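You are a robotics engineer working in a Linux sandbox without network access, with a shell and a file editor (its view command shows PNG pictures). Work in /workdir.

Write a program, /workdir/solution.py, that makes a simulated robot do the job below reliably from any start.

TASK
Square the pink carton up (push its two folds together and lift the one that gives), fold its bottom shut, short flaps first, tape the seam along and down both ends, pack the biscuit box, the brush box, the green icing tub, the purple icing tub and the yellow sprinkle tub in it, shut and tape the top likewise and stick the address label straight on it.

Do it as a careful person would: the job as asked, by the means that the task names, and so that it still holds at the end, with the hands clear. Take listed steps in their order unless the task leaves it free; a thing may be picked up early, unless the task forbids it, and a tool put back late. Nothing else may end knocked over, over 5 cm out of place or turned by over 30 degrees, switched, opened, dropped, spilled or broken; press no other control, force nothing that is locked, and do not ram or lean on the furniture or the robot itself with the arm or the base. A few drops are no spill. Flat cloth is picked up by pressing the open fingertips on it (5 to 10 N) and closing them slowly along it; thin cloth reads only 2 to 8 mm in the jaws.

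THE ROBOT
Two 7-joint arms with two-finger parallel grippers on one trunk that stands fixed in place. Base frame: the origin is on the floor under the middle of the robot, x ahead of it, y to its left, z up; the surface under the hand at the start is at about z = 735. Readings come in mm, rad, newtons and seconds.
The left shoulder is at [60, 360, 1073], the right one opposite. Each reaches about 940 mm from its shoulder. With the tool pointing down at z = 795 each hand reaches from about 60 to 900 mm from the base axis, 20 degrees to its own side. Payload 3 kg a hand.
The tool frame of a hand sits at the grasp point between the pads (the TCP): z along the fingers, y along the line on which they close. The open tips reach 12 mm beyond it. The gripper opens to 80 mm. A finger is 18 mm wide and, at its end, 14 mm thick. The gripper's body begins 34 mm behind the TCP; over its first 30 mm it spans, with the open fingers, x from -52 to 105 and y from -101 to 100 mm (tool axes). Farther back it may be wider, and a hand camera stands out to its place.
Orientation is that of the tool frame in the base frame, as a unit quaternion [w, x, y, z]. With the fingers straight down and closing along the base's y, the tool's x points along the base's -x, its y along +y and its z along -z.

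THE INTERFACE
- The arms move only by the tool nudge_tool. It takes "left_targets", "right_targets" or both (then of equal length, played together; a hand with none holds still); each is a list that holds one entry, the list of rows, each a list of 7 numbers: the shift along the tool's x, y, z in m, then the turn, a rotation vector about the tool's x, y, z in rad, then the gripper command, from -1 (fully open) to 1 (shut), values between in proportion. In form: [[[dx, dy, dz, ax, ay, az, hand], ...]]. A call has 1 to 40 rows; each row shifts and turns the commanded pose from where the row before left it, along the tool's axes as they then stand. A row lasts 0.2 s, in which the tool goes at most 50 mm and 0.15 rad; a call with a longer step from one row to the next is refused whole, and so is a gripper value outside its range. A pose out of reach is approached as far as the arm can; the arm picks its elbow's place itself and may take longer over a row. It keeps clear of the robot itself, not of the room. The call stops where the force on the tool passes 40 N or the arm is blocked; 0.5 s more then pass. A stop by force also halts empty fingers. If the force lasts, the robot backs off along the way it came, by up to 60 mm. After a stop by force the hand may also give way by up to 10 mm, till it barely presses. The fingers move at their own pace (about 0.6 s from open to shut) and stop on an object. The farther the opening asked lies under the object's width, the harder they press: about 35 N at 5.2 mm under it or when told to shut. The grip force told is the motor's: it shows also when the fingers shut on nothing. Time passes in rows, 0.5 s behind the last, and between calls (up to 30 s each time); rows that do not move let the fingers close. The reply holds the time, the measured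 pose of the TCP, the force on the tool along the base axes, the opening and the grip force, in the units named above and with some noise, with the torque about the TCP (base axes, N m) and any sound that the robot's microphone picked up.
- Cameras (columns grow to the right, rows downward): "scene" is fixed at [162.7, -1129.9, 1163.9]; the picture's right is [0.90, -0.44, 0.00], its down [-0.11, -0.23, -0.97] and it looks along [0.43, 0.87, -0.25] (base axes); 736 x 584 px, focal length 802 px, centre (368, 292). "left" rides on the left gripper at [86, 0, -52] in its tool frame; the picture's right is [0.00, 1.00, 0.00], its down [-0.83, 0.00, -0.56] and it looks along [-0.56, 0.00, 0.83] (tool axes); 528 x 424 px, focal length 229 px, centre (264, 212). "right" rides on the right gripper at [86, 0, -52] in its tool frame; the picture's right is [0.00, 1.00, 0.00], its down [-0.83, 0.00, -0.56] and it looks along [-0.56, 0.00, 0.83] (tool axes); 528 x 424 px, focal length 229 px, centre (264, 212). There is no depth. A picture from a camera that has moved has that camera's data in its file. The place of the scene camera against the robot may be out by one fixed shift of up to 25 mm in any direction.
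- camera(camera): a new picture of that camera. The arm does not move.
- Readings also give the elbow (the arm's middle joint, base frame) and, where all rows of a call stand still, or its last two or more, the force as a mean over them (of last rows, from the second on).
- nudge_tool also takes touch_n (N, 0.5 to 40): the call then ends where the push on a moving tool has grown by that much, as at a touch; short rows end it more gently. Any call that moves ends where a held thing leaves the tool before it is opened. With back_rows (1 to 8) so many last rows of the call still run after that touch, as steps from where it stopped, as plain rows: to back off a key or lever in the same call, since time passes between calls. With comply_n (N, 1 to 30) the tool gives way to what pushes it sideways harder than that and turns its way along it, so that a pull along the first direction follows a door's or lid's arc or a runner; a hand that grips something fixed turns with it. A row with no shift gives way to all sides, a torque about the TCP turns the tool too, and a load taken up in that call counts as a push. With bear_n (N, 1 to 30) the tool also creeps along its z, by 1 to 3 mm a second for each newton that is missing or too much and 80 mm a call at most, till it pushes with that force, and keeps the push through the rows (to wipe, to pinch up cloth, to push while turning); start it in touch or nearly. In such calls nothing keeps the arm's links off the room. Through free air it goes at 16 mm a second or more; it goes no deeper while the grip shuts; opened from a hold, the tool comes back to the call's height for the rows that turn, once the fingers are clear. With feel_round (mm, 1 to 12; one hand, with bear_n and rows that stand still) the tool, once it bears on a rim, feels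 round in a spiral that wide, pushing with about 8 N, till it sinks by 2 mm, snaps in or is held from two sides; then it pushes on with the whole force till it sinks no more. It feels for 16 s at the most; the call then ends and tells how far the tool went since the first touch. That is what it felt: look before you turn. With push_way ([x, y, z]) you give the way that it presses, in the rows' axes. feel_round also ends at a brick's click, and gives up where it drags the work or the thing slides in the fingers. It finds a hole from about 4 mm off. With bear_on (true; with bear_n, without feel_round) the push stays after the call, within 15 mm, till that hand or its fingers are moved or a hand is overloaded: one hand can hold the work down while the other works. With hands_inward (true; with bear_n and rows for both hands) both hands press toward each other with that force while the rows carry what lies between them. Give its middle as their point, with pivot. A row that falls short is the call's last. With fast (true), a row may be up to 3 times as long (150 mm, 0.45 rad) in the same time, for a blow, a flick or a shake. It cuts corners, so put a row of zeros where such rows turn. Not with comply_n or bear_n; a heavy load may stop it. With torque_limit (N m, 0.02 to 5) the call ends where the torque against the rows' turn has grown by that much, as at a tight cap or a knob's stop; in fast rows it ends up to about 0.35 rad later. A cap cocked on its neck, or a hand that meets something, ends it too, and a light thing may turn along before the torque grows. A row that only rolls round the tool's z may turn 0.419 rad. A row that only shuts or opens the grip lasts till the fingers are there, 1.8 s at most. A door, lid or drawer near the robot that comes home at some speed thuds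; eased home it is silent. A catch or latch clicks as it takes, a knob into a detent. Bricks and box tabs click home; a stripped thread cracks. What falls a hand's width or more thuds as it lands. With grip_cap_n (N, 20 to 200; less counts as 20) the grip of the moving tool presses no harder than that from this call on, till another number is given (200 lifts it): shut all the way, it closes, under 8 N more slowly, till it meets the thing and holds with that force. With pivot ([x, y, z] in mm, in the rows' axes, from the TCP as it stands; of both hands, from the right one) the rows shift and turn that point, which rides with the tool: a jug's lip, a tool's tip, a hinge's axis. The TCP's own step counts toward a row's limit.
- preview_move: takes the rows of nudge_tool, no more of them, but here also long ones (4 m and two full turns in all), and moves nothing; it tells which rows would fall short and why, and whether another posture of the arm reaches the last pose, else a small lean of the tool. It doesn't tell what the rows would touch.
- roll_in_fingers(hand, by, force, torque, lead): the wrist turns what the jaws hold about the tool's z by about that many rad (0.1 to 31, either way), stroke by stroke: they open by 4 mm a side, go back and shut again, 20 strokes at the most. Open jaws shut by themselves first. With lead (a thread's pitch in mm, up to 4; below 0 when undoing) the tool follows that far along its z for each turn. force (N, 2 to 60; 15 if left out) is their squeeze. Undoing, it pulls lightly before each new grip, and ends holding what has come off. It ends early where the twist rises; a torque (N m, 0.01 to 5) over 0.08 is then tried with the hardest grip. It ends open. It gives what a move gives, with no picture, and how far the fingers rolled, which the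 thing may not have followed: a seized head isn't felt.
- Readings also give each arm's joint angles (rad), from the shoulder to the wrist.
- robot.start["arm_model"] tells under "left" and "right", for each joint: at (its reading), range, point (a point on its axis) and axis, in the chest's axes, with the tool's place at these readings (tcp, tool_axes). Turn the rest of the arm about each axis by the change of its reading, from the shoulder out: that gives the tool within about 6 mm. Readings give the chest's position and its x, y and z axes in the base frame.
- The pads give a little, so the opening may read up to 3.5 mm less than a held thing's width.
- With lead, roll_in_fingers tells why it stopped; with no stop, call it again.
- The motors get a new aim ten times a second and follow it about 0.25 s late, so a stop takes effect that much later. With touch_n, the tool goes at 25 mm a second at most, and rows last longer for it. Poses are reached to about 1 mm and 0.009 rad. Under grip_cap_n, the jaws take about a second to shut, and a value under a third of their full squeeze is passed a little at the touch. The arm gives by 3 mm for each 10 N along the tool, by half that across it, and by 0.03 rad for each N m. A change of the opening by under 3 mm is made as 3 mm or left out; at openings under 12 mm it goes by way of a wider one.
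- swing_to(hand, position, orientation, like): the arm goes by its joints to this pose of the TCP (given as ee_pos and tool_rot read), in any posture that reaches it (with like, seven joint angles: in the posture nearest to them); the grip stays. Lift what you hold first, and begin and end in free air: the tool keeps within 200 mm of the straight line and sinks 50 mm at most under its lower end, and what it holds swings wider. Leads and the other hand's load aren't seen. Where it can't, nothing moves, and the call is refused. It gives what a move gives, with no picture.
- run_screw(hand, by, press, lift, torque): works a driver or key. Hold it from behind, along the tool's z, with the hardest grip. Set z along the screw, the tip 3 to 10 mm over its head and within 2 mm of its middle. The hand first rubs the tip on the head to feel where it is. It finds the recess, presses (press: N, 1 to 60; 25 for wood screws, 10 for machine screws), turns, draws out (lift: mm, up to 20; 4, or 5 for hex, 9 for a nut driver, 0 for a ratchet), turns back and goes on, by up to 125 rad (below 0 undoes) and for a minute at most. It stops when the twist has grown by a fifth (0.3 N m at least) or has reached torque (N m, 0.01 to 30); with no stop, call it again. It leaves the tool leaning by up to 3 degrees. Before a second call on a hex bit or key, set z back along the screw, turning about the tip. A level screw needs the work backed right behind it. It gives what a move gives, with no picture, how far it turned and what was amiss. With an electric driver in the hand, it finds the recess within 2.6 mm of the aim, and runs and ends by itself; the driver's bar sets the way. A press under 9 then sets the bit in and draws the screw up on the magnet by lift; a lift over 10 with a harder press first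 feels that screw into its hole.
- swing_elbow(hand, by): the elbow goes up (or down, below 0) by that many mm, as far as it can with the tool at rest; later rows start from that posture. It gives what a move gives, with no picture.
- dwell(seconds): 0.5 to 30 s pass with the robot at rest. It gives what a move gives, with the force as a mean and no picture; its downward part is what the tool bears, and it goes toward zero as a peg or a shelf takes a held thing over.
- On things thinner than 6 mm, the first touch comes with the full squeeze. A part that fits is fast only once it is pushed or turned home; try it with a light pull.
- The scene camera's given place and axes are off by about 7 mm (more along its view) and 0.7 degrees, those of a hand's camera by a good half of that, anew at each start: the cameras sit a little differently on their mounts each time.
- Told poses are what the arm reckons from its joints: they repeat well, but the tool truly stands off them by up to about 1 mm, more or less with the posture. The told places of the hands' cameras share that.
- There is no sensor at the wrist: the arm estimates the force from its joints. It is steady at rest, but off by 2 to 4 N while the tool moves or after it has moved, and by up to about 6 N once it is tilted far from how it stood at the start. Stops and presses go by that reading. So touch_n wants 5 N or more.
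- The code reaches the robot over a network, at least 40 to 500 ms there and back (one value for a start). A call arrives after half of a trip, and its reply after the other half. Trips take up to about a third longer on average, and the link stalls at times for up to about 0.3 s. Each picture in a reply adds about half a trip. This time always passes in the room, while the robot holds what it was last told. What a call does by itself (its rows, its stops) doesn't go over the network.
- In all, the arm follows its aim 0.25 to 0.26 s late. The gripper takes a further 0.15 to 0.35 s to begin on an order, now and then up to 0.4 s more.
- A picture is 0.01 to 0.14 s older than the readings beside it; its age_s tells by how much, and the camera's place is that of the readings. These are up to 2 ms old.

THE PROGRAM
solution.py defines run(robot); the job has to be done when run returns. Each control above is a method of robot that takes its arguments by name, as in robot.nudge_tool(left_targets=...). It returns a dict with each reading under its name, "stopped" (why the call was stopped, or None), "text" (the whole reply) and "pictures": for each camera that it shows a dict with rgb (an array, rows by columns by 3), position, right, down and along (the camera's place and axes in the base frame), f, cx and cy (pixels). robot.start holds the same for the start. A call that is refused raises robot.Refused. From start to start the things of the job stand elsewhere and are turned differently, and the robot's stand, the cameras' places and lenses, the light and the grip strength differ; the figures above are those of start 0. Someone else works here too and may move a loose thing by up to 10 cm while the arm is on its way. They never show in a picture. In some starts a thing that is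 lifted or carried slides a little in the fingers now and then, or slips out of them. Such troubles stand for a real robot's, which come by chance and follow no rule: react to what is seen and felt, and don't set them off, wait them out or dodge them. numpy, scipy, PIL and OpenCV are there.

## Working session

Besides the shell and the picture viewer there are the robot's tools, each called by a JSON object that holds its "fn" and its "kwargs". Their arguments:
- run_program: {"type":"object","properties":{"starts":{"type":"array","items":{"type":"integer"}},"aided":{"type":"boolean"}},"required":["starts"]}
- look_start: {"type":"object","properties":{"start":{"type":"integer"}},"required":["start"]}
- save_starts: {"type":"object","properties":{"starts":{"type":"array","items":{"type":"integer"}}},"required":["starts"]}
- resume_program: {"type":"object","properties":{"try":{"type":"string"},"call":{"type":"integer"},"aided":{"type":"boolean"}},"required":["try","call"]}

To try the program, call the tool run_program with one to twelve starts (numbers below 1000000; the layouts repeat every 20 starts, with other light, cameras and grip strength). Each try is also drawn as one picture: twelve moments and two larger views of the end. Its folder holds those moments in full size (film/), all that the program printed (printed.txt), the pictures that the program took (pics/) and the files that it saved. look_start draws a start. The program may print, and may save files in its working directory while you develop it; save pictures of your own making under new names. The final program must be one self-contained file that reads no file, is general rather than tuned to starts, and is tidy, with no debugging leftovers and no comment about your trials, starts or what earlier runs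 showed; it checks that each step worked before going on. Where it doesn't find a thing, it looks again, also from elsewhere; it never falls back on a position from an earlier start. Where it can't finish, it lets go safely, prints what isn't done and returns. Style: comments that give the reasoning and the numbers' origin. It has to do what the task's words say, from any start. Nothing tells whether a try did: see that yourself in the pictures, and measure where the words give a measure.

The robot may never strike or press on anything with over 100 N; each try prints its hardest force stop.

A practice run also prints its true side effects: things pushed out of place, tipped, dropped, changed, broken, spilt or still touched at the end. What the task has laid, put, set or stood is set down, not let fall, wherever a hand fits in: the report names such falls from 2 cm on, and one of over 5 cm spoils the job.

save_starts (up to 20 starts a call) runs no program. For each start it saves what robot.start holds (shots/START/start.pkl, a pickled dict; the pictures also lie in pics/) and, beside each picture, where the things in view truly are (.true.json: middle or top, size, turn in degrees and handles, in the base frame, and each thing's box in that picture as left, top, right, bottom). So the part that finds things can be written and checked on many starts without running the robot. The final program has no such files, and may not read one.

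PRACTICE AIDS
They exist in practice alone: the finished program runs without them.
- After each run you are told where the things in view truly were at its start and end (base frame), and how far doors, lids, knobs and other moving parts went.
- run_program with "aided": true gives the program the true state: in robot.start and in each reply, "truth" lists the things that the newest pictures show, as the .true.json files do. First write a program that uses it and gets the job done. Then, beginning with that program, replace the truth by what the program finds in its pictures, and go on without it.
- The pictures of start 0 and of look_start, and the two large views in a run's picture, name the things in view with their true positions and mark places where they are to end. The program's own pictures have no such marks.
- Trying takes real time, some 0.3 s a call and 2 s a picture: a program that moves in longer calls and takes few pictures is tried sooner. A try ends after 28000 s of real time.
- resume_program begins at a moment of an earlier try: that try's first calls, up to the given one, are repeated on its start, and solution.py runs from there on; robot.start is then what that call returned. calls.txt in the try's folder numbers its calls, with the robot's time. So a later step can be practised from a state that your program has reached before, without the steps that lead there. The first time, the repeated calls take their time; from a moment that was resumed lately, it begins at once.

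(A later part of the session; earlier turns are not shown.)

View /workdir/v/m.png

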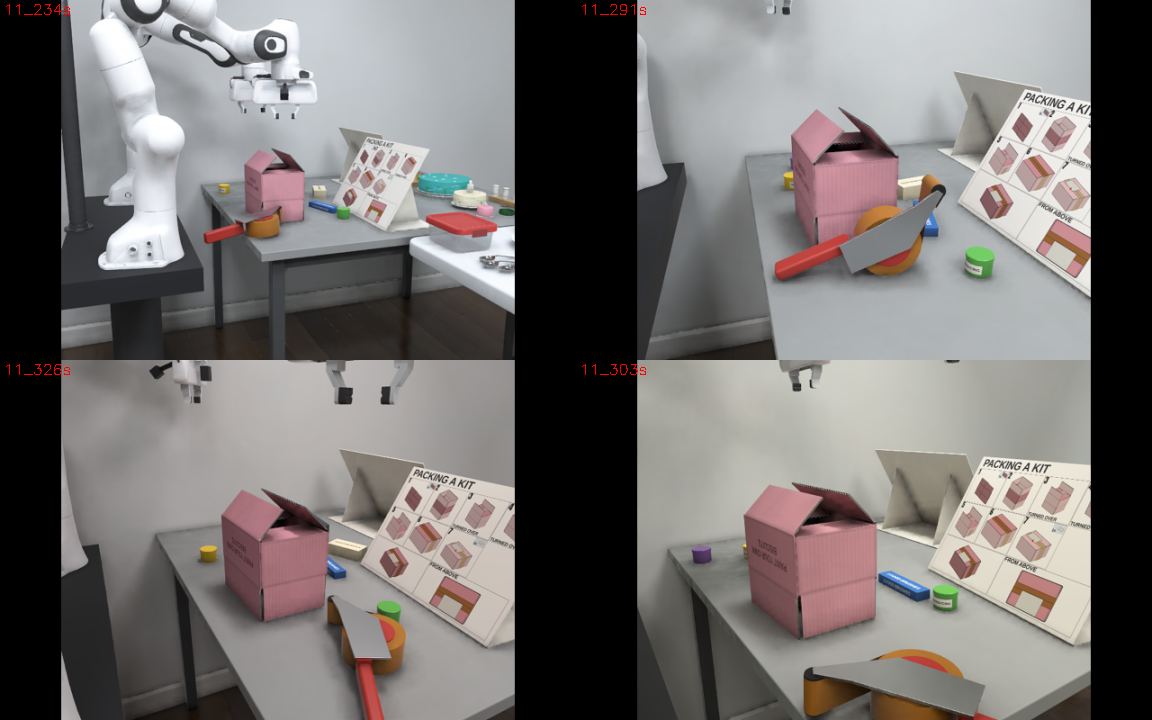

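```bash
cd /workdir; grep -n "^def fit" -A62 src/c_vision.py; grep -n "^def cuboid" -A16 src/c_vision.py; grep -n "^def fallen_shape" -A10 src/c_vision.py;  grep -n "^def best_fit" -A16 src/d_eyes.py; grep -n "^def sought" -A10 src/d_eyes.py; grep -n "^def look" -A16 src/d_eyes.py; ls dev; grep -n "def views_of\|def load" -A14 dev/*.py | head -40
```

```text
140:def fit(views, shape, guess, doubt, reach=12, loose=None):
141-    """Moves a shape till its outline lies on the edges of its colour in all views.
142-
143-    `shape(numbers, eye)` gives {colour: convex solids}; `doubt` is how far off each guessed number may be.
144-    `loose` tells the same of camera mounts that are to be fitted along. Returns the numbers, the share of
145-    the visible outline that was met, and how many points that is.
146-    """
147-    loose, n = loose or {}, len(guess)
148-    mounts = {view.camera: view.mount for view in views if view.camera in loose}
149-    prior = np.concatenate([guess, *mounts.values()]).astype(float)
150-    doubt = np.concatenate([doubt, *(loose[camera] for camera in mounts)])
151-    x = prior.copy()
152-
153-    def places(x, marks):
154-        """Where the outline's points lie along their normals, in pixels."""
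155-        out = []
156-        for view, colour, edges in marks:
157-            mount = x[n:].reshape(-1, 6)[list(mounts).index(view.camera)] if view.camera in mounts else None
158-            out.append(np.sum(view.project(on_edges(shape(x[:n], view.eye)[colour], edges), mount)[0] * edges[:, 3:], 1))
159-        return np.concatenate(out)
160-
161-    for span in [r for r in (30, 30, 20, 20, 12, 12, 7, 4, 3) if r <= reach]:
162-        marks, offsets = [], []
163-        for view in views:
164-            for colour, solids in shape(x[:n], view.eye).items():
165-                edges, at = view.outline(solids, min(span, 6))
166-                if len(edges):
167-                    # The shapes are good to a millimetre at best, so from near by that is the unit, not a pixel.
168-                    zoom = max(1, view.f / np.linalg.norm(np.vstack(solids).mean(0) - view.eye))
169-                    offsets.append(view.edges(colour, at, edges[:, 3:] * zoom, span))
170-                    marks.append((view, colour, edges * vec(1, 1, 1, 1 / zoom, 1 / zoom)))
171-        if not marks:
172-            return x[:n], 0, 0
173-        offsets, here = np.concatenate(offsets), places(x, marks)
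174-        found = np.isfinite(offsets)
175-        slopes = np.array([(places(x + 0.01 * step, marks) - here) / 0.01 for step in np.eye(len(x))]).T[found]
176-        move = np.zeros(len(x))
177-        for scale in span * vec(1, 0.5, 0.25, 0.25):
178-            # Neighbouring points share their errors, so each counts as if it were good to 2 pixels only.
179-            weights = 0.25 / (1 + ((offsets[found] - slopes @ move) / scale) ** 2) ** 2
180-            move = np.linalg.solve(slopes.T * weights @ slopes + np.diag(doubt ** -2),
181-                                   slopes.T * weights @ offsets[found] + (prior - x) / doubt ** 2)
182-        x += move
183-        for k, mount in enumerate(mounts.values()):
184-            mount[:] = x[n + 6 * k:n + 6 * k + 6]
185-    met = np.sum(np.abs(offsets[found] - slopes @ move) < 2)
186-    return x[:n], met / len(offsets), met
187-
188-
189-def grope(views, shape, guess, spans):
190-    """Shifts each number in turn, by up to its span at a time, so that the shape covers most pink and least else."""
191-    worth = [view.clear * (view.mask('pink') - 0.5) for view in views]
192-
193-    def merit(numbers):
194-        covers = sum(np.vdot(view.draw(shape(numbers, view.eye)['pink'])[0], pixels) for view, pixels in zip(views, worth))
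195-        return covers - 200 * np.sum(np.abs(numbers - guess) / (spans + 1e-6))
196-
197-    numbers = np.array(guess, float)
198-    for scale in (1, 1, 0.5, 0.25):
199-        for step in np.diag(spans)[spans > 0]:
200-            tries = numbers + scale * np.linspace(-1, 1, 7)[:, None] * step
201-            tries[:, 4:] = np.clip(tries[:, 4:], -80, 92)          # where flaps can be
202-            numbers = max(tries, key=merit)
233:def cuboid(place, length, width, low, high, ahead=0, aside=0):
234-    corners = [(ahead + i * length / 2, aside + j * width / 2, z) for i in (-1, 1) for j in (-1, 1) for z in (low, high)]
235-    return np.array(corners) @ rot(Z, place[2]).T + vec(*place[:2], TABLE)
236-
237-
238-def cylinder(place, radius, low, high, ahead=0, aside=0):
239-    ring = [(ahead + radius * cosd(a), aside + radius * sind(a), z) for a in range(0, 360, 10) for z in (low, high)]
240-    return np.array(ring) @ rot(Z, place[2]).T + vec(*place[:2], TABLE)
241-
242-
243-def carton_faces(middle, along, across, axis, skew, ends, eye):
244-    """The faces of the carton's walls and flaps that are turned to the eye; the cut edges are not pink.
245-
246-    `ends` gives, for the end that `axis` points to and for the other, the flaps' angles in the order of SIDES.
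247-    The small allowances are measured from pictures: walls overlap at the corners, and slots part the flaps.
248-    """
249-    slant = across * cosd(skew) + along * sind(skew)
289:def fallen_shape(colour):
290-    """A tub on its side, along the yaw. The fourth number is its taper: the lid's radius is 2.6 mm more than the base's."""
291-    def shape(numbers, eye):
292-        rings = [(17 * end, (22.4 + end * numbers[3]) * cosd(a), 24 + (22.4 + end * numbers[3]) * sind(a))
293-                 for a in range(0, 360, 10) for end in (-1, 1)]
294-        return {colour: [np.array(rings) @ rot(Z, numbers[2]).T + vec(*numbers[:2], TABLE)]}
295-
296-    return shape
297-
298-
299-def gun_shape(place, eye):
25:def best_fit(views, shape, guesses, doubt, least, enough=0.75):
26-    """The numbers that explain most of the outline, and how much; None if no guess leads to `least` of it being met."""
27-    best, most = None, 0
28-    for guess in guesses:
29-        numbers, share, count = fit(views, shape, guess, doubt, 20)
30-        if share > least and count > 15 and share ** 2 * count > most:
31-            best, most = numbers, share ** 2 * count
32-            if share > enough:
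33-                break
34-    return best, most
35-
36-
37-def find_carton(b, views):
38-    """Fits the carton, lying or standing, beginning with how it is thought to be. Returns False if it is not seen."""
39-    if b.box:
40-        shape, guess = box_shape(b.box.upright), b.box.numbers()
41-        free = guess[4:] < 85                          # shut flaps do not show in the outline
83:def sought(name):
84-    """A loose thing's shape, then the colour, height, length and width of the patch by which it is first found."""
85-    if name == 'tape gun':
86-        return gun_shape, 'red', TABLE + 43, 128, 24
87-    if name == 'label':
88-        return label_shape(FEEDER_TOP), 'white', FEEDER_TOP, LABEL_LENGTH, LABEL_WIDTH
89-    length, width, height, colour = GOODS[name]
90-    return goods_shape(name), colour, TABLE + height, length, width
91-
92-
93-def note(b, name, place):
10:def look(b, *cameras, loads=True):
11-    """New views; the arms are blanked out in them, and with `loads` what the hands hold."""
12-    views = []
13-    for camera in cameras or CAMERAS:
14-        picture, balls = b.call('camera', camera=camera)['pictures'][camera], []
15-        for hand in HANDS:
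16-            (p, R), half = b.pose(hand), b.get(hand, 'grip_width') / 2
17-            balls += [[*(p + R @ vec(0, side * (half + y), z)), r] for side in (1, -1) for y, z, r in FINGER_BALLS]
18-            whole = b.balls(hand)
19-            balls += [*whole[:Arm.FINGERS]] * (hand != camera) + [*whole[Arm.LOAD:]] * loads
20-        views.append(View(camera, picture, b.mounts[camera], np.array(balls), b.casts.get(camera)))
21-        b.casts[camera] = views[-1].cast
22-    return views
23-
24-
25-def best_fit(views, shape, guesses, doubt, least, enough=0.75):
26-    """The numbers that explain most of the outline, and how much; None if no guess leads to `least` of it being met."""
b.sh
col.py
data.py
dip.py
dip2.py
e1.py
e10.py
e11.py
e12.py
e13.py
e14.py
e15.py
e16.py
e17.py
e18.py
e2.py
e20.py
e21.py
e22.py
e23.py
e24.py
e25.py
e26.py
e27.py
e28.py
e29.py
e3.py
e30.py
e31.py
e32.py
e33.py
e34.py
e35.py
e36.py
e37.py
e38.py
e39.py
e4.py
e5.py
e6.py
e7.py
e8.py
e9.py
esq.py
esq2.py
ev.py
ev2.py
fake.py
final_v1.py
final_v2.py
final_v3.py
flap0.py
gun0.py
hs.py
kin.py
kin2.py
last.sh
lay.py
lib0.py
maps.py
model0.py
mont.py
move0.py
off.py
off2.py
old
old_e_stand.py
pic.sh
plan0.py
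rect.py
rep.py
scan1.py
stand0.py
t1.py
t2.py
t3.py
t4.py
t5.py
t6.py
tp.py
tr.sh
truths.py
undef.py
v1.py
v10.py
v2.py
v3.py
v4.py
v5.py
v6.py
v7.py
v8.py
v9.py
vis.py
w1.py
w10.py
w11.py
w12.py
w2.py
w3.py
w4.py
w5.py
w6.py
w7.py
w8.py
w9.py
world.py
dev/rect.py:2:def load(f):
dev/rect.py-3-    c=json.load(open(f[:-4]+'.json')); c={k:np.array(v) for k,v in c.items()}; c['rgb']=cv2.imread(f); return c
dev/rect.py-4-def proj(c,P):
dev/rect.py-5-    d=np.asarray(P,float)-c['position']; z=d@c['along']
dev/rect.py-6-    return np.stack([c['cx']+c['f']*(d@c['right'])/z-0.5, c['cy']+c['f']*(d@c['down'])/z-0.5],-1)
dev/rect.py-7-def rect(c,o,u,v,ur,vr,s,grid=10):
dev/rect.py-8-    o,u,v=map(lambda a:np.array(a,float),(o,u,v))
dev/rect.py-9-    U,V=np.meshgrid(np.arange(ur[0],ur[1],1/s),np.arange(vr[1],vr[0],-1/s))
dev/rect.py-10-    px=proj(c,o+U[...,None]*u+V[...,None]*v).astype(np.float32)
dev/rect.py-11-    im=cv2.remap(c['rgb'],px[...,0],px[...,1],cv2.INTER_CUBIC)
dev/rect.py-12-    if grid:
dev/rect.py-13-        ov=im.copy()
dev/rect.py-14-        for a in range(int(np.ceil(ur[0]/grid))*grid,int(ur[1]),grid):
dev/rect.py-15-            x=int((a-ur[0])*s); cv2.line(ov,(x,0),(x,im.shape[0]),(255,255,0),1); cv2.putText(im,str(a),(x+1,10),0,0.35,(255,0,0),1);cv2.putText(ov,str(a),(x+1,10),0,0.35,(255,0,0),1)
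dev/rect.py-16-        for a in range(int(np.ceil(vr[0]/grid))*grid,int(vr[1]),grid):
```

```bash
cd /workdir; ls src dev; wc -l src/*; cat src/h_tape.py
```

```text
dev:
b.sh
col.py
data.py
dip.py
dip2.py
e1.py
e10.py
e11.py
e12.py
e13.py
e14.py
e15.py
e16.py
e17.py
e18.py
e2.py
e20.py
e21.py
e22.py
e23.py
e24.py
e25.py
e26.py
e27.py
e28.py
e29.py
e3.py
e30.py
e31.py
e32.py
e33.py
e34.py
e35.py
e36.py
e37.py
e38.py
e39.py
e4.py
e5.py
e6.py
e7.py
e8.py
e9.py
esq.py
esq2.py
ev.py
ev2.py
fake.py
final_v1.py
final_v2.py
final_v3.py
flap0.py
gun0.py
hs.py
kin.py
kin2.py
last.sh
lay.py
lib0.py
maps.py
model0.py
mont.py
move0.py
off.py
off2.py
old
old_e_stand.py
pic.sh
plan0.py
rect.py
rep.py
scan1.py
stand0.py
t1.py
t2.py
t3.py
t4.py
t5.py
t6.py
tp.py
tr.sh
truths.py
undef.py
v1.py
v10.py
v2.py
v3.py
v4.py
v5.py
v6.py
v7.py
v8.py
v9.py
vis.py
w1.py
w10.py
w11.py
w12.py
w2.py
w3.py
w4.py
w5.py
w6.py
w7.py
w8.py
w9.py
world.py

src:
a_base.py
b_arm.py
c_things.py
c_vision.py
d_eyes.py
e_stand.py
f_flaps.py
g_carry.py
h_tape.py
i_pack.py
j_label.py
k_main.py
z_dev.py
   108 src/a_base.py
   439 src/b_arm.py
    80 src/c_things.py
   306 src/c_vision.py
   196 src/d_eyes.py
   127 src/e_stand.py
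   146 src/f_flaps.py
   149 src/g_carry.py
   282 src/h_tape.py
   301 src/i_pack.py
   118 src/j_label.py
    45 src/k_main.py
   105 src/z_dev.py
  2402 total


# ---------------------------------------------------------------- taping
# The gun's axes: origin in the middle of the handle, x toward the roller, y toward the blade's side.
# Dropped, it tumbles some 150 mm, so it is carried low and turned up or down well in from the work top's edges.

GUN_GRIP, GUN_ROLLER, HANDLE_WIDTH = vec(55, 0, 0), vec(235.7, -30.1, 0), 22
GUN_TO_TOOL = rot(Y, -17) @ DOWN       # held near the roll, to spare the grip; the lean keeps the hand's body off it
GUN_BALLS = np.array([[*((vec(x, y, 0) - GUN_GRIP) @ GUN_TO_TOOL), r]
                      for x, y, r in ((-45, 0, 22), (-5, 0, 22), (133, 27, 58), (215, -15, 40))])
NEAR, TOP, FAR = 4, 10, 76             # how far the handle leads on the right end wall, the top and the left end wall


def gun_way(place):
    axes = rot(Z, place[2])
    pose = vec(*place[:2], TABLE + 29) + axes @ GUN_GRIP, axes @ GUN_TO_TOOL
    return [shifted(pose, Z * rise) for rise in (250, 120, 55, 0)]


def turning_place(box):
    """The hand's pose with the gun still level, over the middle of the work top."""
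    return box.top - 175 * box.s + 70 * box.f + 125 * Z, GUN_TO_TOOL


def take_gun(b):
    b.ready({'right': gun_way(b.places['tape gun'])}, 50)
    way = close_in(b, 'right', 'tape gun', lambda place: gun_way(place)[1:])
    b.move('right', way[1], shifted(way[2], 30 * Z), step=15)
    if b.move('right', way[2], step=5, still=2, touch_n=10):
        raise Trouble('the fingers meet something beside the handle')
    b.take('right', 'tape gun', HANDLE_WIDTH, GUN_BALLS)
    if b.gun_place is None:
        b.gun_place = b.places['tape gun']
    b.shift('right', 20 * Z, step=4)
    b.shift('right', 130 * Z, step=25)


def gun_slide(b):
    """How far the gun has slid between the pads, as `slid` takes it."""
    b.check_hold('right')
    _, place, grip = b.held['right']
    views, (p, R) = look(b, 'scene', 'left', loads=False), b.pose('right')

    def shape(slide, eye):
        q, Q = slid(grip, slide)
        return {colour: [(solid - q) @ Q @ R.T + p for solid in solids] for colour, solids in gun_shape(place, eye).items()}

    # Mostly it turns a little; but while it hangs down it may also drop a good way before the pads catch it again.
    back = -GUN_TO_TOOL[0, ::2]
    for guesses in ([vec(0, 0, turn) for turn in (0, 8, -8)], [vec(*(by * back), 0) for by in (25, 50, 75, 100)]):
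        if (slide := best_fit(views, shape, guesses, vec(5, 3, 5), 0.2)[0]) is not None:
            return slide
    return np.zeros(3)


def put_gun_back(b, slide=(0, 0, 0)):
    place = b.gun_place
    b.park('left')
    if b.aim['right'][1][2, 2] > -0.7:                     # the gun hangs down
        b.ready({'right': [slid(turning_place(b.box), slide)]})
    b.ready({'right': [slid(shifted(gun_way(place)[-1], rise * Z), slide) for rise in (150, 0)]})
    slide = gun_slide(b)
    way = [slid(pose, slide) for pose in gun_way(place)]
    b.move('right', way[1], shifted(way[3], 30 * Z), step=20)
    b.move('right', shifted(way[3], 2 * Z), step=3, still=2, touch_n=12)
    b.let_go('right', 50)
    note(b, 'tape gun', place)
    b.gun_place = None
    b.move('right', way[1], step=10)
    b.move('right', way[0])


def tidy_gun(b):
    """Fetches a gun that has been dropped back to its place, unless it has landed about there."""
    if 'tape gun' not in b.blocks:
        print('The tape gun has been dropped and is not seen, so it is not put back.')
    elif b.gun_place is not None:
        here, there = (gun_way(place)[-1] for place in (b.places['tape gun'], b.gun_place))
        if steps_between(here, there, 25, 0.2) > 1:
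            take_gun(b)
            put_gun_back(b)


def rolling(box, along, up, lean, pry=0, across=0):
    """The hand's pose with the roller's middle at this place from the top's middle; the handle leads by `lean`.

    With `pry` the hand is turned on by that much about its grip. The gun then twists in the jaws, which makes a
    soft spring: a straight push of the stiff arm would shove the light carton away.
    """
    x, y = -box.s * sind(lean) - Z * cosd(lean), Z * sind(lean) - box.s * cosd(lean)
    axes = np.column_stack([x, y, np.cross(x, y)])
    roller = box.top + box.s * along + box.f * across + Z * up
    return roller + axes @ (GUN_GRIP - GUN_ROLLER), axes @ rot(Z, -pry) @ GUN_TO_TOOL


def taping_balls(box):
    """The hand and the gun where they come lowest, at the left end wall."""
    way = [rolling(box, *place) for place in ((115, -50, FAR), (117, -48, 55), (160, -48, 45))]
    return np.vstack([hand_balls(way, HANDLE_WIDTH), *(np.c_[p + GUN_BALLS[:, :3] @ R.T, GUN_BALLS[:, 3]] for p, R in way)])


class Strip:
    """One strip of tape: up the right end wall, along the seam and down the left end wall.

    The roller's radius is 13 mm, so it touches the top at up = 13 and the end walls at along = 121.
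    Tape is heard to rip off the roll once it sticks, and to snap when the blade cuts it.
    """

    CLEAR = (-190, 105, 10, 0, 100)        # here the arm can swing freely and hides nothing of the carton
    BACK = ((160, 45, 35), (100, 65, 25, 0, 70), (-120, 80, 15, 0, 100), CLEAR)
    COURSE = (CLEAR, (-150, -50, NEAR), (-118, -50, NEAR, 6), (-118, -10, NEAR, 16), (-118, 20, NEAR),
              (-95, 20, TOP), (10, 13, TOP), (100, 13, TOP), (98, 15, FAR), (125, 0, FAR), (115, -50, FAR),
              (117, -48, 36), (160, -48, 45), *BACK)                   # in the rough, for choosing postures

    def __init__(self, b):
        self.b, self.slide, self.place = b, np.zeros(3), vec(*self.CLEAR)

    def course(self, start=0, stop=None):
        return [slid(rolling(self.b.box, *place), self.slide) for place in self.COURSE[start:stop]]

    def go(self, *places, **how):
        """Moves through places as `rolling` takes them, turning about the roller on the way."""
        self.b.check_hold('right')
        way = []
        for place in places:
            place, last = np.r_[place, 0, 0][:5], self.place
            n = int(np.abs(place - last)[2:4].max() / 4) + 1
            way += [slid(rolling(self.b.box, *(last + (place - last) * k / n)), self.slide) for k in range(1, n + 1)]
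            self.place = place
        self.b.move('right', *way, **how)

    def press(self, along, up, most):
        """Presses the roller on in steps of 1.5 mm till the tape takes, or till the push has grown by 14 N."""
        self.b.heard.clear()
        before = self.b.get('right', 'contact_force')
        for _ in range(int(most / 1.5)):
            self.go(self.place + 1.5 * vec(along, up, 0, 0, 0), step=1.5, still=2)
            if self.b.heard['rip'] or np.linalg.norm(self.b.get('right', 'contact_force') - before) > 14:
                break

    def hold_flaps(self):
        """The left fingers straddle the seam and press both flaps down, with some 10 N, then lean out of the gun's way.

        Steep flaps stand as far apart as the fingers. So the hand comes down rolled and off the middle, to get
        the near finger behind its flap first, and then swerves to do the same for the far one.
        """
        def way_for(box):
            off = max(51 - FLAP * sind(min(box.flaps['far'], box.flaps['near']) - 2), 0)
            return [tip_pose(box.top + 82 * box.s + across * box.f + up * Z, rot(box.s, roll) @ leaning(box.s, lean), 1)
                    for across, up, roll, lean in ((0, 173, 0, 10), (-off, 100, -18, 10), (-off, 66, -18, 10),
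                                                   (off, 55, -18, 10), (off / 2, 38, 0, 10), (0, 23, 0, 10),
                                                   (0, -5, 0, 10), (0, -7, 0, 30), (0, -7, 0, 58))]

        b = self.b
        b.ready({'left': way_for(b.box) + way_for(b.box)[-1:] * 6, 'right': self.course(0, 1) * 9 + self.course(1, 7)},
                80, stay=('right',))
        box = see_carton(b, 'scene', 'left')
        way = way_for(box)
        b.move('left', way[1])
        b.move('left', *way[2:7], step=5, turn=0.08, still=2)
        b.move('left', *way[7:], turn=0.08)
        # A flap that is missed still stands, and shows from the side against the hand; or it has pushed the carton off.
        box.flaps.update(far=90, near=90)
        views, above = look(b, 'scene', 'left'), box.top + grid(np.arange(10, 81, 10), (-45, 45), 35) @ rot(Z, box.yaw).T
        # The card's saturation is 0.3; the white hand takes on up to half of that from it.
        standing = sample(views[0].mask('pink') * views[0].hsv[..., 1], views[0].project(above)[0]).mean(1).max() > 0.22
        if standing or find_carton(b, views) and np.linalg.norm(b.box.rim - box.rim) > 15:
            b.box.flaps.update(far=40, near=40)
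            b.move('left', *way[7:5:-1], way[1], step=10, turn=0.08)
            raise Trouble('a flap has slipped past the fingers')
        b.box = box                                        # the look from above was the finer one
        b.jaws('left', 56)

    def up_right_wall(self):
        self.go(self.CLEAR, (-150, -50, NEAR), step=20)
        self.slide = gun_slide(self.b)
        self.go((-150, -50, NEAR), (-126, -50, NEAR), step=5, still=3)
        for pry in (1, 2, 3, 4, 6):
            self.go((-121, -50, NEAR, pry), step=3, turn=0.03, still=2)
        for up, pry in ((-40, 7), (-30, 8), (-20, 8.5), (-10, 9)):
            self.go((-121, up, NEAR, pry), step=3, still=2)
        self.go((-123, -10, NEAR), (-126, -8, NEAR), (-124, 20, NEAR), step=4, turn=0.08, still=3)

    def along_seam(self):
        b = self.b
        find_carton(b, look(b, 'scene', 'left'))           # the roller may have pushed it along
        self.go((-96, 20, TOP), step=4, turn=0.08, still=3)
        self.press(0, -1, 21)
        level = self.place[1] - 1
        for along in (-70, -40, 10):
            self.go((along, level, TOP), step=5, still=3)
        b.shift('left', 30 * Z + 20 * b.box.s, step=5)     # by now the tape holds the flaps down
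        b.shift('left', 100 * Z + 150 * b.box.s + 100 * X, step=30)
        b.park('left')
        for along in (50, 100):
            self.go((along, level, TOP), step=5, still=3)
        self.go((100, 22, TOP), (98, 24, FAR), step=14, still=3)

    def bear(self):
        """The left hand bears on the far flap, so that the roller has something to press against. Returns its way off."""
        b, box = self.b, self.b.box
        lean = np.interp(box.rim[0], (500, 570), (20, 7))              # far out, the arm cannot lean the hand so much
        bearing = tip_pose(box.top + 62 * box.f - 10 * box.s - 10 * Z, leaning(rot(Z, 20) @ box.f, lean), 1)
        way = [shifted(bearing, 110 * Z + 40 * box.f), shifted(bearing, 25 * Z), bearing]
        try:
            b.ready({'left': way + [bearing] * 4 + way[:1],
                     'right': self.course(8, 9) * 3 + self.course(9, 13) + self.course(12, 13)}, 80, stay=('right',))
        except Trouble:                                    # a strip half laid is better ended without that help
            return []
        b.move('left', way[1], step=15)
        b.move('left', bearing, step=3, still=2)
        return way[:1]

    def down_left_wall(self):
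        b = self.b
        find_carton(b, look(b, 'scene', 'left'))
        way_off = self.bear()
        find_carton(b, look(b, 'scene', 'left'))
        self.go((120, 22, FAR), (130, 6, FAR), (130, -7, FAR), step=3, still=3)
        self.press(-1, 0, 24)
        wall = self.place[0]
        for up in (-18, -28, -38, -48):
            self.go((self.place[0] - 0.5, up, FAR), step=3, still=3)
        self.cut(wall - 3)
        self.go((135, -48, 45), (160, -48, 45), step=8, still=3)
        b.move('left', *way_off, step=15)
        b.park('left')
        self.go(*self.BACK, step=20)

    def cut(self, along):
        """Rocks the gun back about its roller till the blade meets the tape."""
        self.b.heard.clear()
        for lean in (70, 60, 50, 45, 42, 39, 36, 33, 30, 27, 24):
            self.go((along, -48, lean), step=8, still=3)
            if self.b.heard['snap']:
                break

    def lay(self):
        b = self.b
        b.park('left')
        b.ready({'right': [turning_place(b.box)]})
        b.ready({'right': self.course()}, alone=True)
        try:
            self.hold_flaps()
            self.up_right_wall()
            self.along_seam()
            self.down_left_wall()
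        except Trouble:
            b.withdraw()
            if b.held:
                b.park('left')
                b.move('right', *self.course(0, 1), step=20)
            raise
        put_gun_back(b, self.slide)


def taped(b):
    """Whether tape is seen all along the seam and down both end walls. Glare may hide it from one of the cameras."""
    b.home()
    views = look(b)
    if not find_carton(b, views):
        raise Trouble('the carton is not seen')
    box, (scene, left, right) = b.box, views
    seam, down = box.top + np.arange(-100, 101, 5)[:, None] * box.s, box.top - np.arange(12, 40, 3)[:, None] * Z
    return all(max(view.share('orange', points)[1] for view in facing) > 0.7 for points, facing in
               ((seam, views), (down - END * box.s, (scene, right)), (down + END * box.s, (left,))))


def seal(b):
    if b.held:
        put_gun_back(b)
        survey(b)
    if b.box.flaps['far'] > 85:
        if taped(b):
            return tidy_gun(b)
        b.box.flaps.update(far=60, near=60)                # without tape they may have come up again
        see_carton(b)
    shut(b)
    take_gun(b)
    Strip(b).lay()
    if not taped(b):
        raise Trouble('the tape does not run along the seam and down both ends')
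```

```bash
cd /workdir; dev/b.sh final; python3 dev/undef.py; cp solution.py dev/final_v4.py; rm -rf /tmp/src_v4; cp -r src /tmp/src_v4; cat src/d_eyes.py; grep -n "def gun_shape" -A22 src/c_vision.py; grep -n "def fallen_shape" -A16 src/c_vision.py; grep -n "^def fit" -A75 src/c_vision.py
```

```text
undefined set()
unused {'__init__'}
long []


# ---------------------------------------------------------------- finding things

# How far the cameras may sit off their told places (mm, degrees), as the maker gives it.
MOUNT_DOUBT = {'scene': vec(12, 12, 12, 0.7, 0.7, 0.7), **dict.fromkeys(HANDS, vec(3, 3, 3, 0.35, 0.35, 0.35))}
FINGER_BALLS = ((6, 5, 11), (8, -5, 12), (13, -15, 13), (20, -25, 14), (26, -33, 14))      # outward, z, radius


def look(b, *cameras, loads=True):
    """New views; the arms are blanked out in them, and with `loads` what the hands hold."""
    views = []
    for camera in cameras or CAMERAS:
        picture, balls = b.call('camera', camera=camera)['pictures'][camera], []
        for hand in HANDS:
            (p, R), half = b.pose(hand), b.get(hand, 'grip_width') / 2
            balls += [[*(p + R @ vec(0, side * (half + y), z)), r] for side in (1, -1) for y, z, r in FINGER_BALLS]
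            whole = b.balls(hand)
            balls += [*whole[:Arm.FINGERS]] * (hand != camera) + [*whole[Arm.LOAD:]] * loads
        views.append(View(camera, picture, b.mounts[camera], np.array(balls), b.casts.get(camera)))
        b.casts[camera] = views[-1].cast
    return views


def best_fit(views, shape, guesses, doubt, least, enough=0.75):
    """The numbers that explain most of the outline, and how much; None if no guess leads to `least` of it being met."""
    best, most = None, 0
    for guess in guesses:
        numbers, share, count = fit(views, shape, guess, doubt, 20)
        if share > least and count > 15 and share ** 2 * count > most:
            best, most = numbers, share ** 2 * count
            if share > enough:
                break
    return best, most


def find_carton(b, views):
    """Fits the carton, lying or standing, beginning with how it is thought to be. Returns False if it is not seen."""
    if b.box:
        shape, guess = box_shape(b.box.upright), b.box.numbers()
        free = guess[4:] < 85                          # shut flaps do not show in the outline
        doubt, spans = np.r_[30, 30, 10, 1.5, np.where(free, 15, 0.1)], np.r_[75, 75, 15, 0, 60 * free]
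    else:
        shape, guess = tube_shape, b.tube and b.tube.numbers()
        doubt, spans = vec(30, 30, 10, 20), vec(75, 75, 15, 45)

    def guesses():
        if guess is not None:
            yield guess
            yield grope(views, shape, guess, spans * (np.arange(len(spans)) < 3))
            yield grope(views, shape, guess, spans)
        if not b.box:
            for x, y, yaw in search(views, 'pink', TABLE + 6, LENGTH + WIDTH, WALL + 2 * FLAP, np.arange(-180, 0, 5), 1):
                yield vec(x - 180 * cosd(yaw), y - 180 * sind(yaw), yaw, FLAT)

    # Before the cameras' mounts are known, the views disagree by several pixels.
    numbers, _ = best_fit(views, shape, guesses(), doubt, 0.5 if b.lessons else 0.25)
    if numbers is None:
        return False
    if 0 < b.lessons < 7 and len(views) == 3 and (b.box or numbers[3] > 80):
        # The opened carton has depth, so the first looks at it tell more of the mounts than the flat one did.
        numbers = fit(views, shape, numbers, doubt, 7, {camera: 0.3 * MOUNT_DOUBT[camera] for camera in CAMERAS})[0]
        b.lessons += 1
    if b.box:
        b.box = Box(*numbers[:3], b.box.upright, numbers[3], numbers[4:])
    else:
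        b.tube = Tube(*numbers[:3], numbers[3] if numbers[3] > 6 else FLAT)      # the fit is off by up to 2 degrees
    b.blocks['carton'] = (b.box or b.tube).blocks()
    return True


def see_carton(b, *cameras):
    """The carton as it is now. Where it is not as it was thought to be, it may still be moving: then look once more."""
    for _ in range(4):
        before = (b.box or b.tube).numbers()
        if not find_carton(b, look(b, *cameras)):
            raise Trouble('the carton is not seen')
        if np.hypot(*((b.box or b.tube).numbers() - before)[:2]) < 10:
            break
    return b.box or b.tube


def sought(name):
    """A loose thing's shape, then the colour, height, length and width of the patch by which it is first found."""
    if name == 'tape gun':
        return gun_shape, 'red', TABLE + 43, 128, 24
    if name == 'label':
        return label_shape(FEEDER_TOP), 'white', FEEDER_TOP, LABEL_LENGTH, LABEL_WIDTH
    length, width, height, colour = GOODS[name]
    return goods_shape(name), colour, TABLE + height, length, width


def note(b, name, place):
    def block(ahead, aside, *size):
        return *(place[:2] + rot(Z, place[2])[:2, :2] @ vec(ahead, aside)), place[2], *size

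    b.places[name] = place
    if name == 'tape gun':                             # handle, roll and head
        b.blocks[name] = [block(10, 0, 70, 14, TABLE + 45, 5), block(133, 27, 53, 53, TABLE + 58, 53),
                          block(215, -15, 33, 30, TABLE + 58, 10)]
    elif name == 'label':                              # with its feeder
        b.blocks[name] = [block(14, 0, 71, 60, FEEDER_TOP, 0)]
    else:
        length, width, height, _ = GOODS[name]
        b.blocks[name] = [block(0, 0, length / 2, width / 2, TABLE + height, width / 2 * (length == width))]


def find(b, name, views):
    """Fits a loose thing, where it was or else wherever its colour shows. The label points away from the robot."""
    shape, colour, height, length, width = sought(name)

    def scaled(numbers, eye):
        # From near by, a few millimetres of doubt in the camera's height make some percent of the size.
        return {colour: [solid + (solid - vec(*numbers[:2], 0)) * vec(1, 1, 0) * numbers[3] / 100 for solid in solids]
                for colour, solids in shape(numbers[:3], eye).items()}

    def guesses(views):
        if name in b.places:
            yield np.r_[b.places[name], 0]
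        for place in search(views, colour, height, length, width, np.arange(-90, 90, 8) if length > width else [0]):
            yield np.r_[place, 0]
            if name == 'tape gun':                     # once dropped, it may point any way
                yield np.r_[place + vec(0, 0, 180), 0]

    # Pale patches abound, so they have to fit better. What other things hide from most views has to fit well in one.
    attempts = [(views, 0.62 if colour in ('cream', 'white') else 0.45)] + [([view], 0.8) for view in views[:0:-1]]
    for some, least in attempts:
        numbers, merit = best_fit(some, scaled, guesses(some), vec(30, 30, 20, 1.5), least)
        b.fallen.pop(name, None)
        if length == width and name in b.taken:        # a tub that has been dropped may lie on its side
            turned = (guess + vec(0, 0, turn, 0) for guess in guesses(some) for turn in range(0, 180, 30))
            lying, more = best_fit(some, fallen_shape(colour), turned, vec(30, 30, 30, 2), least, 0.9)
            if more > 1.6 * merit:                     # from near by the right shape explains three times as much
                numbers, b.fallen[name] = vec(*lying[:2], 0), lying[2] + 180 * (lying[3] < 0)
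        if numbers is not None:
            note(b, name, numbers[:3])
            return True
    return False


def close_in(b, hand, name, way_for):
    """Comes down by all but the last pose of the thing's way, looking from each. Returns the way as it is then."""
    for stage in range(len(way_for(b.places[name])) - 1):
        for _ in range(3):
            before = b.places[name]
            b.move(hand, way_for(before)[stage], step=30)
            if not find(b, name, look(b, hand)):
                raise Trouble(f'the {name} is not seen')
            off = np.hypot(*(b.places[name] - before)[:2])
            if off > 20:
                raise Trouble(f'the {name} has been moved')
            if off < 6:
                break
    return way_for(b.places[name])


def viewpoints(b):
    """Both hands' poses for looking the work over; the first two are turned so that errors of the mounts show."""
    x, y = b.blocks['carton'][0][:2] if 'carton' in b.blocks else (HOME['left'][0][0], 0)
    lift = 0 if b.lessons == 0 else 70
    for ahead, aside, z, turn in ((-20, 190, 1040, 70), (90, 190, 1010, -35), (130, 250, 1100, 0), (-60, 380, 1100, 30)):
        yield {hand: [(vec(np.clip(x + ahead, 430, 730), np.clip(y + side * aside, -430, 400), z + lift),
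                       rot(Z, -side * turn) @ DOWN)] for hand, side in zip(HANDS, (1, -1))}


def learn_mounts(b, views):
    """Finds how the cameras really sit, from the one flat carton that all the views have to agree on."""
    numbers, share, _ = fit(views, tube_shape, np.r_[b.tube.numbers()[:3], FLAT], vec(30, 30, 10, 0.01), 20, MOUNT_DOUBT)
    if share < 0.72:
        b.mounts = {camera: np.zeros(6) for camera in CAMERAS}
        raise Trouble('the pictures of the carton do not agree')
    b.tube, b.lessons = Tube(*numbers[:3], FLAT), 1
    b.edge = (b.tube.fold + 180 * b.tube.u)[0] - 150       # the work top reaches at least as near as the flat carton


def survey(b):
    """Finds the carton and all that stands about it, from as many places as that takes."""
    b.home()
    views = look(b)
    missing = ['carton', *(name for name in (*GOODS, 'tape gun', 'label') if name not in b.packed)]
    if find_carton(b, views):
        missing.remove('carton')
    for k, ways in enumerate([*viewpoints(b), None]):
        if b.lessons or k >= 2:
            if 'carton' in missing and find_carton(b, views):
                missing.remove('carton')
            if not b.lessons and 'carton' not in missing:
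                learn_mounts(b, views)
            missing = [name for name in missing if name == 'carton' or not find(b, name, views)]
        if not missing or not ways:
            break
        b.ready(ways)
        views += look(b, *HANDS)
    # A thing that is only hidden now is looked at anyway before it is taken.
    if unseen := [name for name in missing if name not in b.places]:
        raise Trouble('not found: ' + ', '.join(unseen))
299:def gun_shape(place, eye):
300-    """The handle, the hub and the roll of the lying tape gun."""
301-    return {'red': [cuboid(place, 128, 20.7, 15.3, 43.4, 6.5), cylinder(place, 35, 53, 53.7, 130.5, 27.2)],
302-            'orange': [cylinder(place, 53.2, 5, 54.2, 130.5, 27.2)]}
303-
304-
305-def label_shape(height):
306-    return lambda place, eye: {'white': [cuboid(place, LABEL_LENGTH, LABEL_WIDTH, height - TABLE, height - TABLE)]}
289:def fallen_shape(colour):
290-    """A tub on its side, along the yaw. The fourth number is its taper: the lid's radius is 2.6 mm more than the base's."""
291-    def shape(numbers, eye):
292-        rings = [(17 * end, (22.4 + end * numbers[3]) * cosd(a), 24 + (22.4 + end * numbers[3]) * sind(a))
293-                 for a in range(0, 360, 10) for end in (-1, 1)]
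294-        return {colour: [np.array(rings) @ rot(Z, numbers[2]).T + vec(*numbers[:2], TABLE)]}
295-
296-    return shape
297-
298-
299-def gun_shape(place, eye):
300-    """The handle, the hub and the roll of the lying tape gun."""
301-    return {'red': [cuboid(place, 128, 20.7, 15.3, 43.4, 6.5), cylinder(place, 35, 53, 53.7, 130.5, 27.2)],
302-            'orange': [cylinder(place, 53.2, 5, 54.2, 130.5, 27.2)]}
303-
304-
305-def label_shape(height):
140:def fit(views, shape, guess, doubt, reach=12, loose=None):
141-    """Moves a shape till its outline lies on the edges of its colour in all views.
142-
143-    `shape(numbers, eye)` gives {colour: convex solids}; `doubt` is how far off each guessed number may be.
144-    `loose` tells the same of camera mounts that are to be fitted along. Returns the numbers, the share of
145-    the visible outline that was met, and how many points that is.
146-    """
147-    loose, n = loose or {}, len(guess)
148-    mounts = {view.camera: view.mount for view in views if view.camera in loose}
149-    prior = np.concatenate([guess, *mounts.values()]).astype(float)
150-    doubt = np.concatenate([doubt, *(loose[camera] for camera in mounts)])
151-    x = prior.copy()
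152-
153-    def places(x, marks):
154-        """Where the outline's points lie along their normals, in pixels."""
155-        out = []
156-        for view, colour, edges in marks:
157-            mount = x[n:].reshape(-1, 6)[list(mounts).index(view.camera)] if view.camera in mounts else None
158-            out.append(np.sum(view.project(on_edges(shape(x[:n], view.eye)[colour], edges), mount)[0] * edges[:, 3:], 1))
159-        return np.concatenate(out)
160-
161-    for span in [r for r in (30, 30, 20, 20, 12, 12, 7, 4, 3) if r <= reach]:
162-        marks, offsets = [], []
163-        for view in views:
164-            for colour, solids in shape(x[:n], view.eye).items():
165-                edges, at = view.outline(solids, min(span, 6))
166-                if len(edges):
167-                    # The shapes are good to a millimetre at best, so from near by that is the unit, not a pixel.
168-                    zoom = max(1, view.f / np.linalg.norm(np.vstack(solids).mean(0) - view.eye))
169-                    offsets.append(view.edges(colour, at, edges[:, 3:] * zoom, span))
170-                    marks.append((view, colour, edges * vec(1, 1, 1, 1 / zoom, 1 / zoom)))
171-        if not marks:
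172-            return x[:n], 0, 0
173-        offsets, here = np.concatenate(offsets), places(x, marks)
174-        found = np.isfinite(offsets)
175-        slopes = np.array([(places(x + 0.01 * step, marks) - here) / 0.01 for step in np.eye(len(x))]).T[found]
176-        move = np.zeros(len(x))
177-        for scale in span * vec(1, 0.5, 0.25, 0.25):
178-            # Neighbouring points share their errors, so each counts as if it were good to 2 pixels only.
179-            weights = 0.25 / (1 + ((offsets[found] - slopes @ move) / scale) ** 2) ** 2
180-            move = np.linalg.solve(slopes.T * weights @ slopes + np.diag(doubt ** -2),
181-                                   slopes.T * weights @ offsets[found] + (prior - x) / doubt ** 2)
182-        x += move
183-        for k, mount in enumerate(mounts.values()):
184-            mount[:] = x[n + 6 * k:n + 6 * k + 6]
185-    met = np.sum(np.abs(offsets[found] - slopes @ move) < 2)
186-    return x[:n], met / len(offsets), met
187-
188-
189-def grope(views, shape, guess, spans):
190-    """Shifts each number in turn, by up to its span at a time, so that the shape covers most pink and least else."""
191-    worth = [view.clear * (view.mask('pink') - 0.5) for view in views]
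192-
193-    def merit(numbers):
194-        covers = sum(np.vdot(view.draw(shape(numbers, view.eye)['pink'])[0], pixels) for view, pixels in zip(views, worth))
195-        return covers - 200 * np.sum(np.abs(numbers - guess) / (spans + 1e-6))
196-
197-    numbers = np.array(guess, float)
198-    for scale in (1, 1, 0.5, 0.25):
199-        for step in np.diag(spans)[spans > 0]:
200-            tries = numbers + scale * np.linspace(-1, 1, 7)[:, None] * step
201-            tries[:, 4:] = np.clip(tries[:, 4:], -80, 92)          # where flaps can be
202-            numbers = max(tries, key=merit)
203-    return numbers
204-
205-
206-def search(views, colour, z, length, width, yaws, count=3):
207-    """The likeliest (x, y, yaw) for a patch of this colour and size at this height, with none of it round about."""
208-    cell = max(3, width // 16)
209-    xs, ys = np.arange(180, 960, cell), np.arange(-640, 640, cell)
210-    votes, voters = 0, 0.5
211-    for view in views:
212-        at = view.project(grid(xs, ys, z))[0]
213-        seen = sample(view.clear, at)
214-        votes, voters = votes + seen * sample(view.mask(colour), at), voters + seen
215-    patch, scores = (votes / voters).astype(np.float32), []
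```

```bash
cd /workdir; cat src/k_main.py; cat dev/e39.py; cat dev/off2.py | head -40; ls runs/099_start2 runs/099_start2/pics | head -60
```

```text
# ---------------------------------------------------------------- the job

STEPS = (('finding the things', survey), ('squaring the carton up', square_up), ('standing it bottom up', upend),
         ('folding the bottom shut', shut), ('taping the bottom', seal), ('turning the carton over', turn_over),
         ('opening its top out', open_out), *((f'packing the {name}', partial(pack, name=name)) for name in GOODS),
         ('folding the top shut', shut_top), ('taping the top', seal), ('sticking the label on', stick_label))
TRIES = 8                        # each step looks at how things stand and does only what is still missing


def give_up(b):
    """Sets down what is still held and rests the hands."""
    for hand, hold in list(b.held.items()):
        if hold.name == 'tape gun':
            put_gun_back(b)
        else:
            set_back(b, hand)
    b.home()


def carry_out(b, words, step):
    for tried in range(TRIES):
        try:
            if tried and step is not survey and not b.held:
                survey(b)
            step(b)
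            return True
        except Trouble as trouble:
            print(f'While {words}: {trouble}.')
            b.withdraw()
    return False


def run(robot):
    b = Bot(robot)
    for k, (words, step) in enumerate(STEPS):
        if not carry_out(b, words, step):
            print('Not done: ' + ', '.join(words for words, _ in STEPS[k:]) + '.')
            try:
                give_up(b)
            except Trouble as trouble:
                print(f'While clearing the hands: {trouble}.')
            return
    print('The carton is packed, taped and labelled.')

@_wrap(Bot, 'call')
def _(old, b, control, **kw):
    r = old(b, control, **kw)
    if control != 'camera' and b.n < 45: debug('      elbow', b.get('left', 'elbow'), b.get('left', 'joint angles'), 'apart', round(gap_between(b.balls('left'), b.balls('right'), True)))
    return r
def drop(b):
    take_gun(b); b.park('left'); b.ready({'right': [turning_place(b.box)]})
    q0 = b.get('right', 'joint angles'); q1 = b.options({'right': Strip(b).course()}, alone=True)[0][1]['right']
    k = [0.2, 0.4, 0.6, 0.8][int(b.robot.start['left_ee_pos'][0] * 10) % 4]
    q = q0 + (q1 - q0) * k; p, R, _, _ = b.arms['right'].forward(q[None])
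    ok = b.swing('right', (p[0], R[0]), q)
    b.let_go('right', 40); b.dwell(2); before = b.box.rim
    b.home(); survey(b)
    print('k', k, ok, 'tcp', p[0], 'edge', round(b.edge), 'carton moved', b.box.rim - before, 'gun', 'tape gun' in b.blocks and b.places['tape gun'])
STEPS = (*STEPS[:4], ('drop', drop))
TRIES = 2
import sys,time
src=open('/workdir/solution.py').read().replace("_LOG = open('log.txt', 'w')","_LOG = sys.stdout")
exec(src)
arms={k:Arm(MODEL[k],vec(0,0,1073),sd) for k,sd in zip(HANDS,(1,-1))}
NOW={'left': vec(0.27, -0.4, -0.07, 2.36, -0.03, 1.18, 0.22), 'right': vec(0.06, -0.4, 0.11, 2.36, 0.05, 1.18, 0.15)}
runs/099_start2:
calls.txt
film
film.png
log.txt
looks.jsonl
pics
printed.txt
solution.py

runs/099_start2/pics:
000_left.json
000_left.png
000_right.json
000_right.png
000_scene.json
000_scene.png
003_scene.json
003_scene.png
004_left.json
004_left.png
005_right.json
005_right.png
009_left.json
009_left.png
010_right.json
010_right.png
014_left.json
014_left.png
015_right.json
015_right.png
022_scene.json
022_scene.png
023_left.json
023_left.png
024_right.json
024_right.png
026_scene.json
026_scene.png
027_left.json
027_left.png
028_right.json
028_right.png
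041_scene.json
041_scene.png
042_left.json
042_left.png
043_right.json
043_right.png
049_scene.json
049_scene.png
050_left.json
050_left.png
051_right.json
051_right.png
059_scene.json
059_scene.png
060_left.json
060_left.png
061_right.json
```

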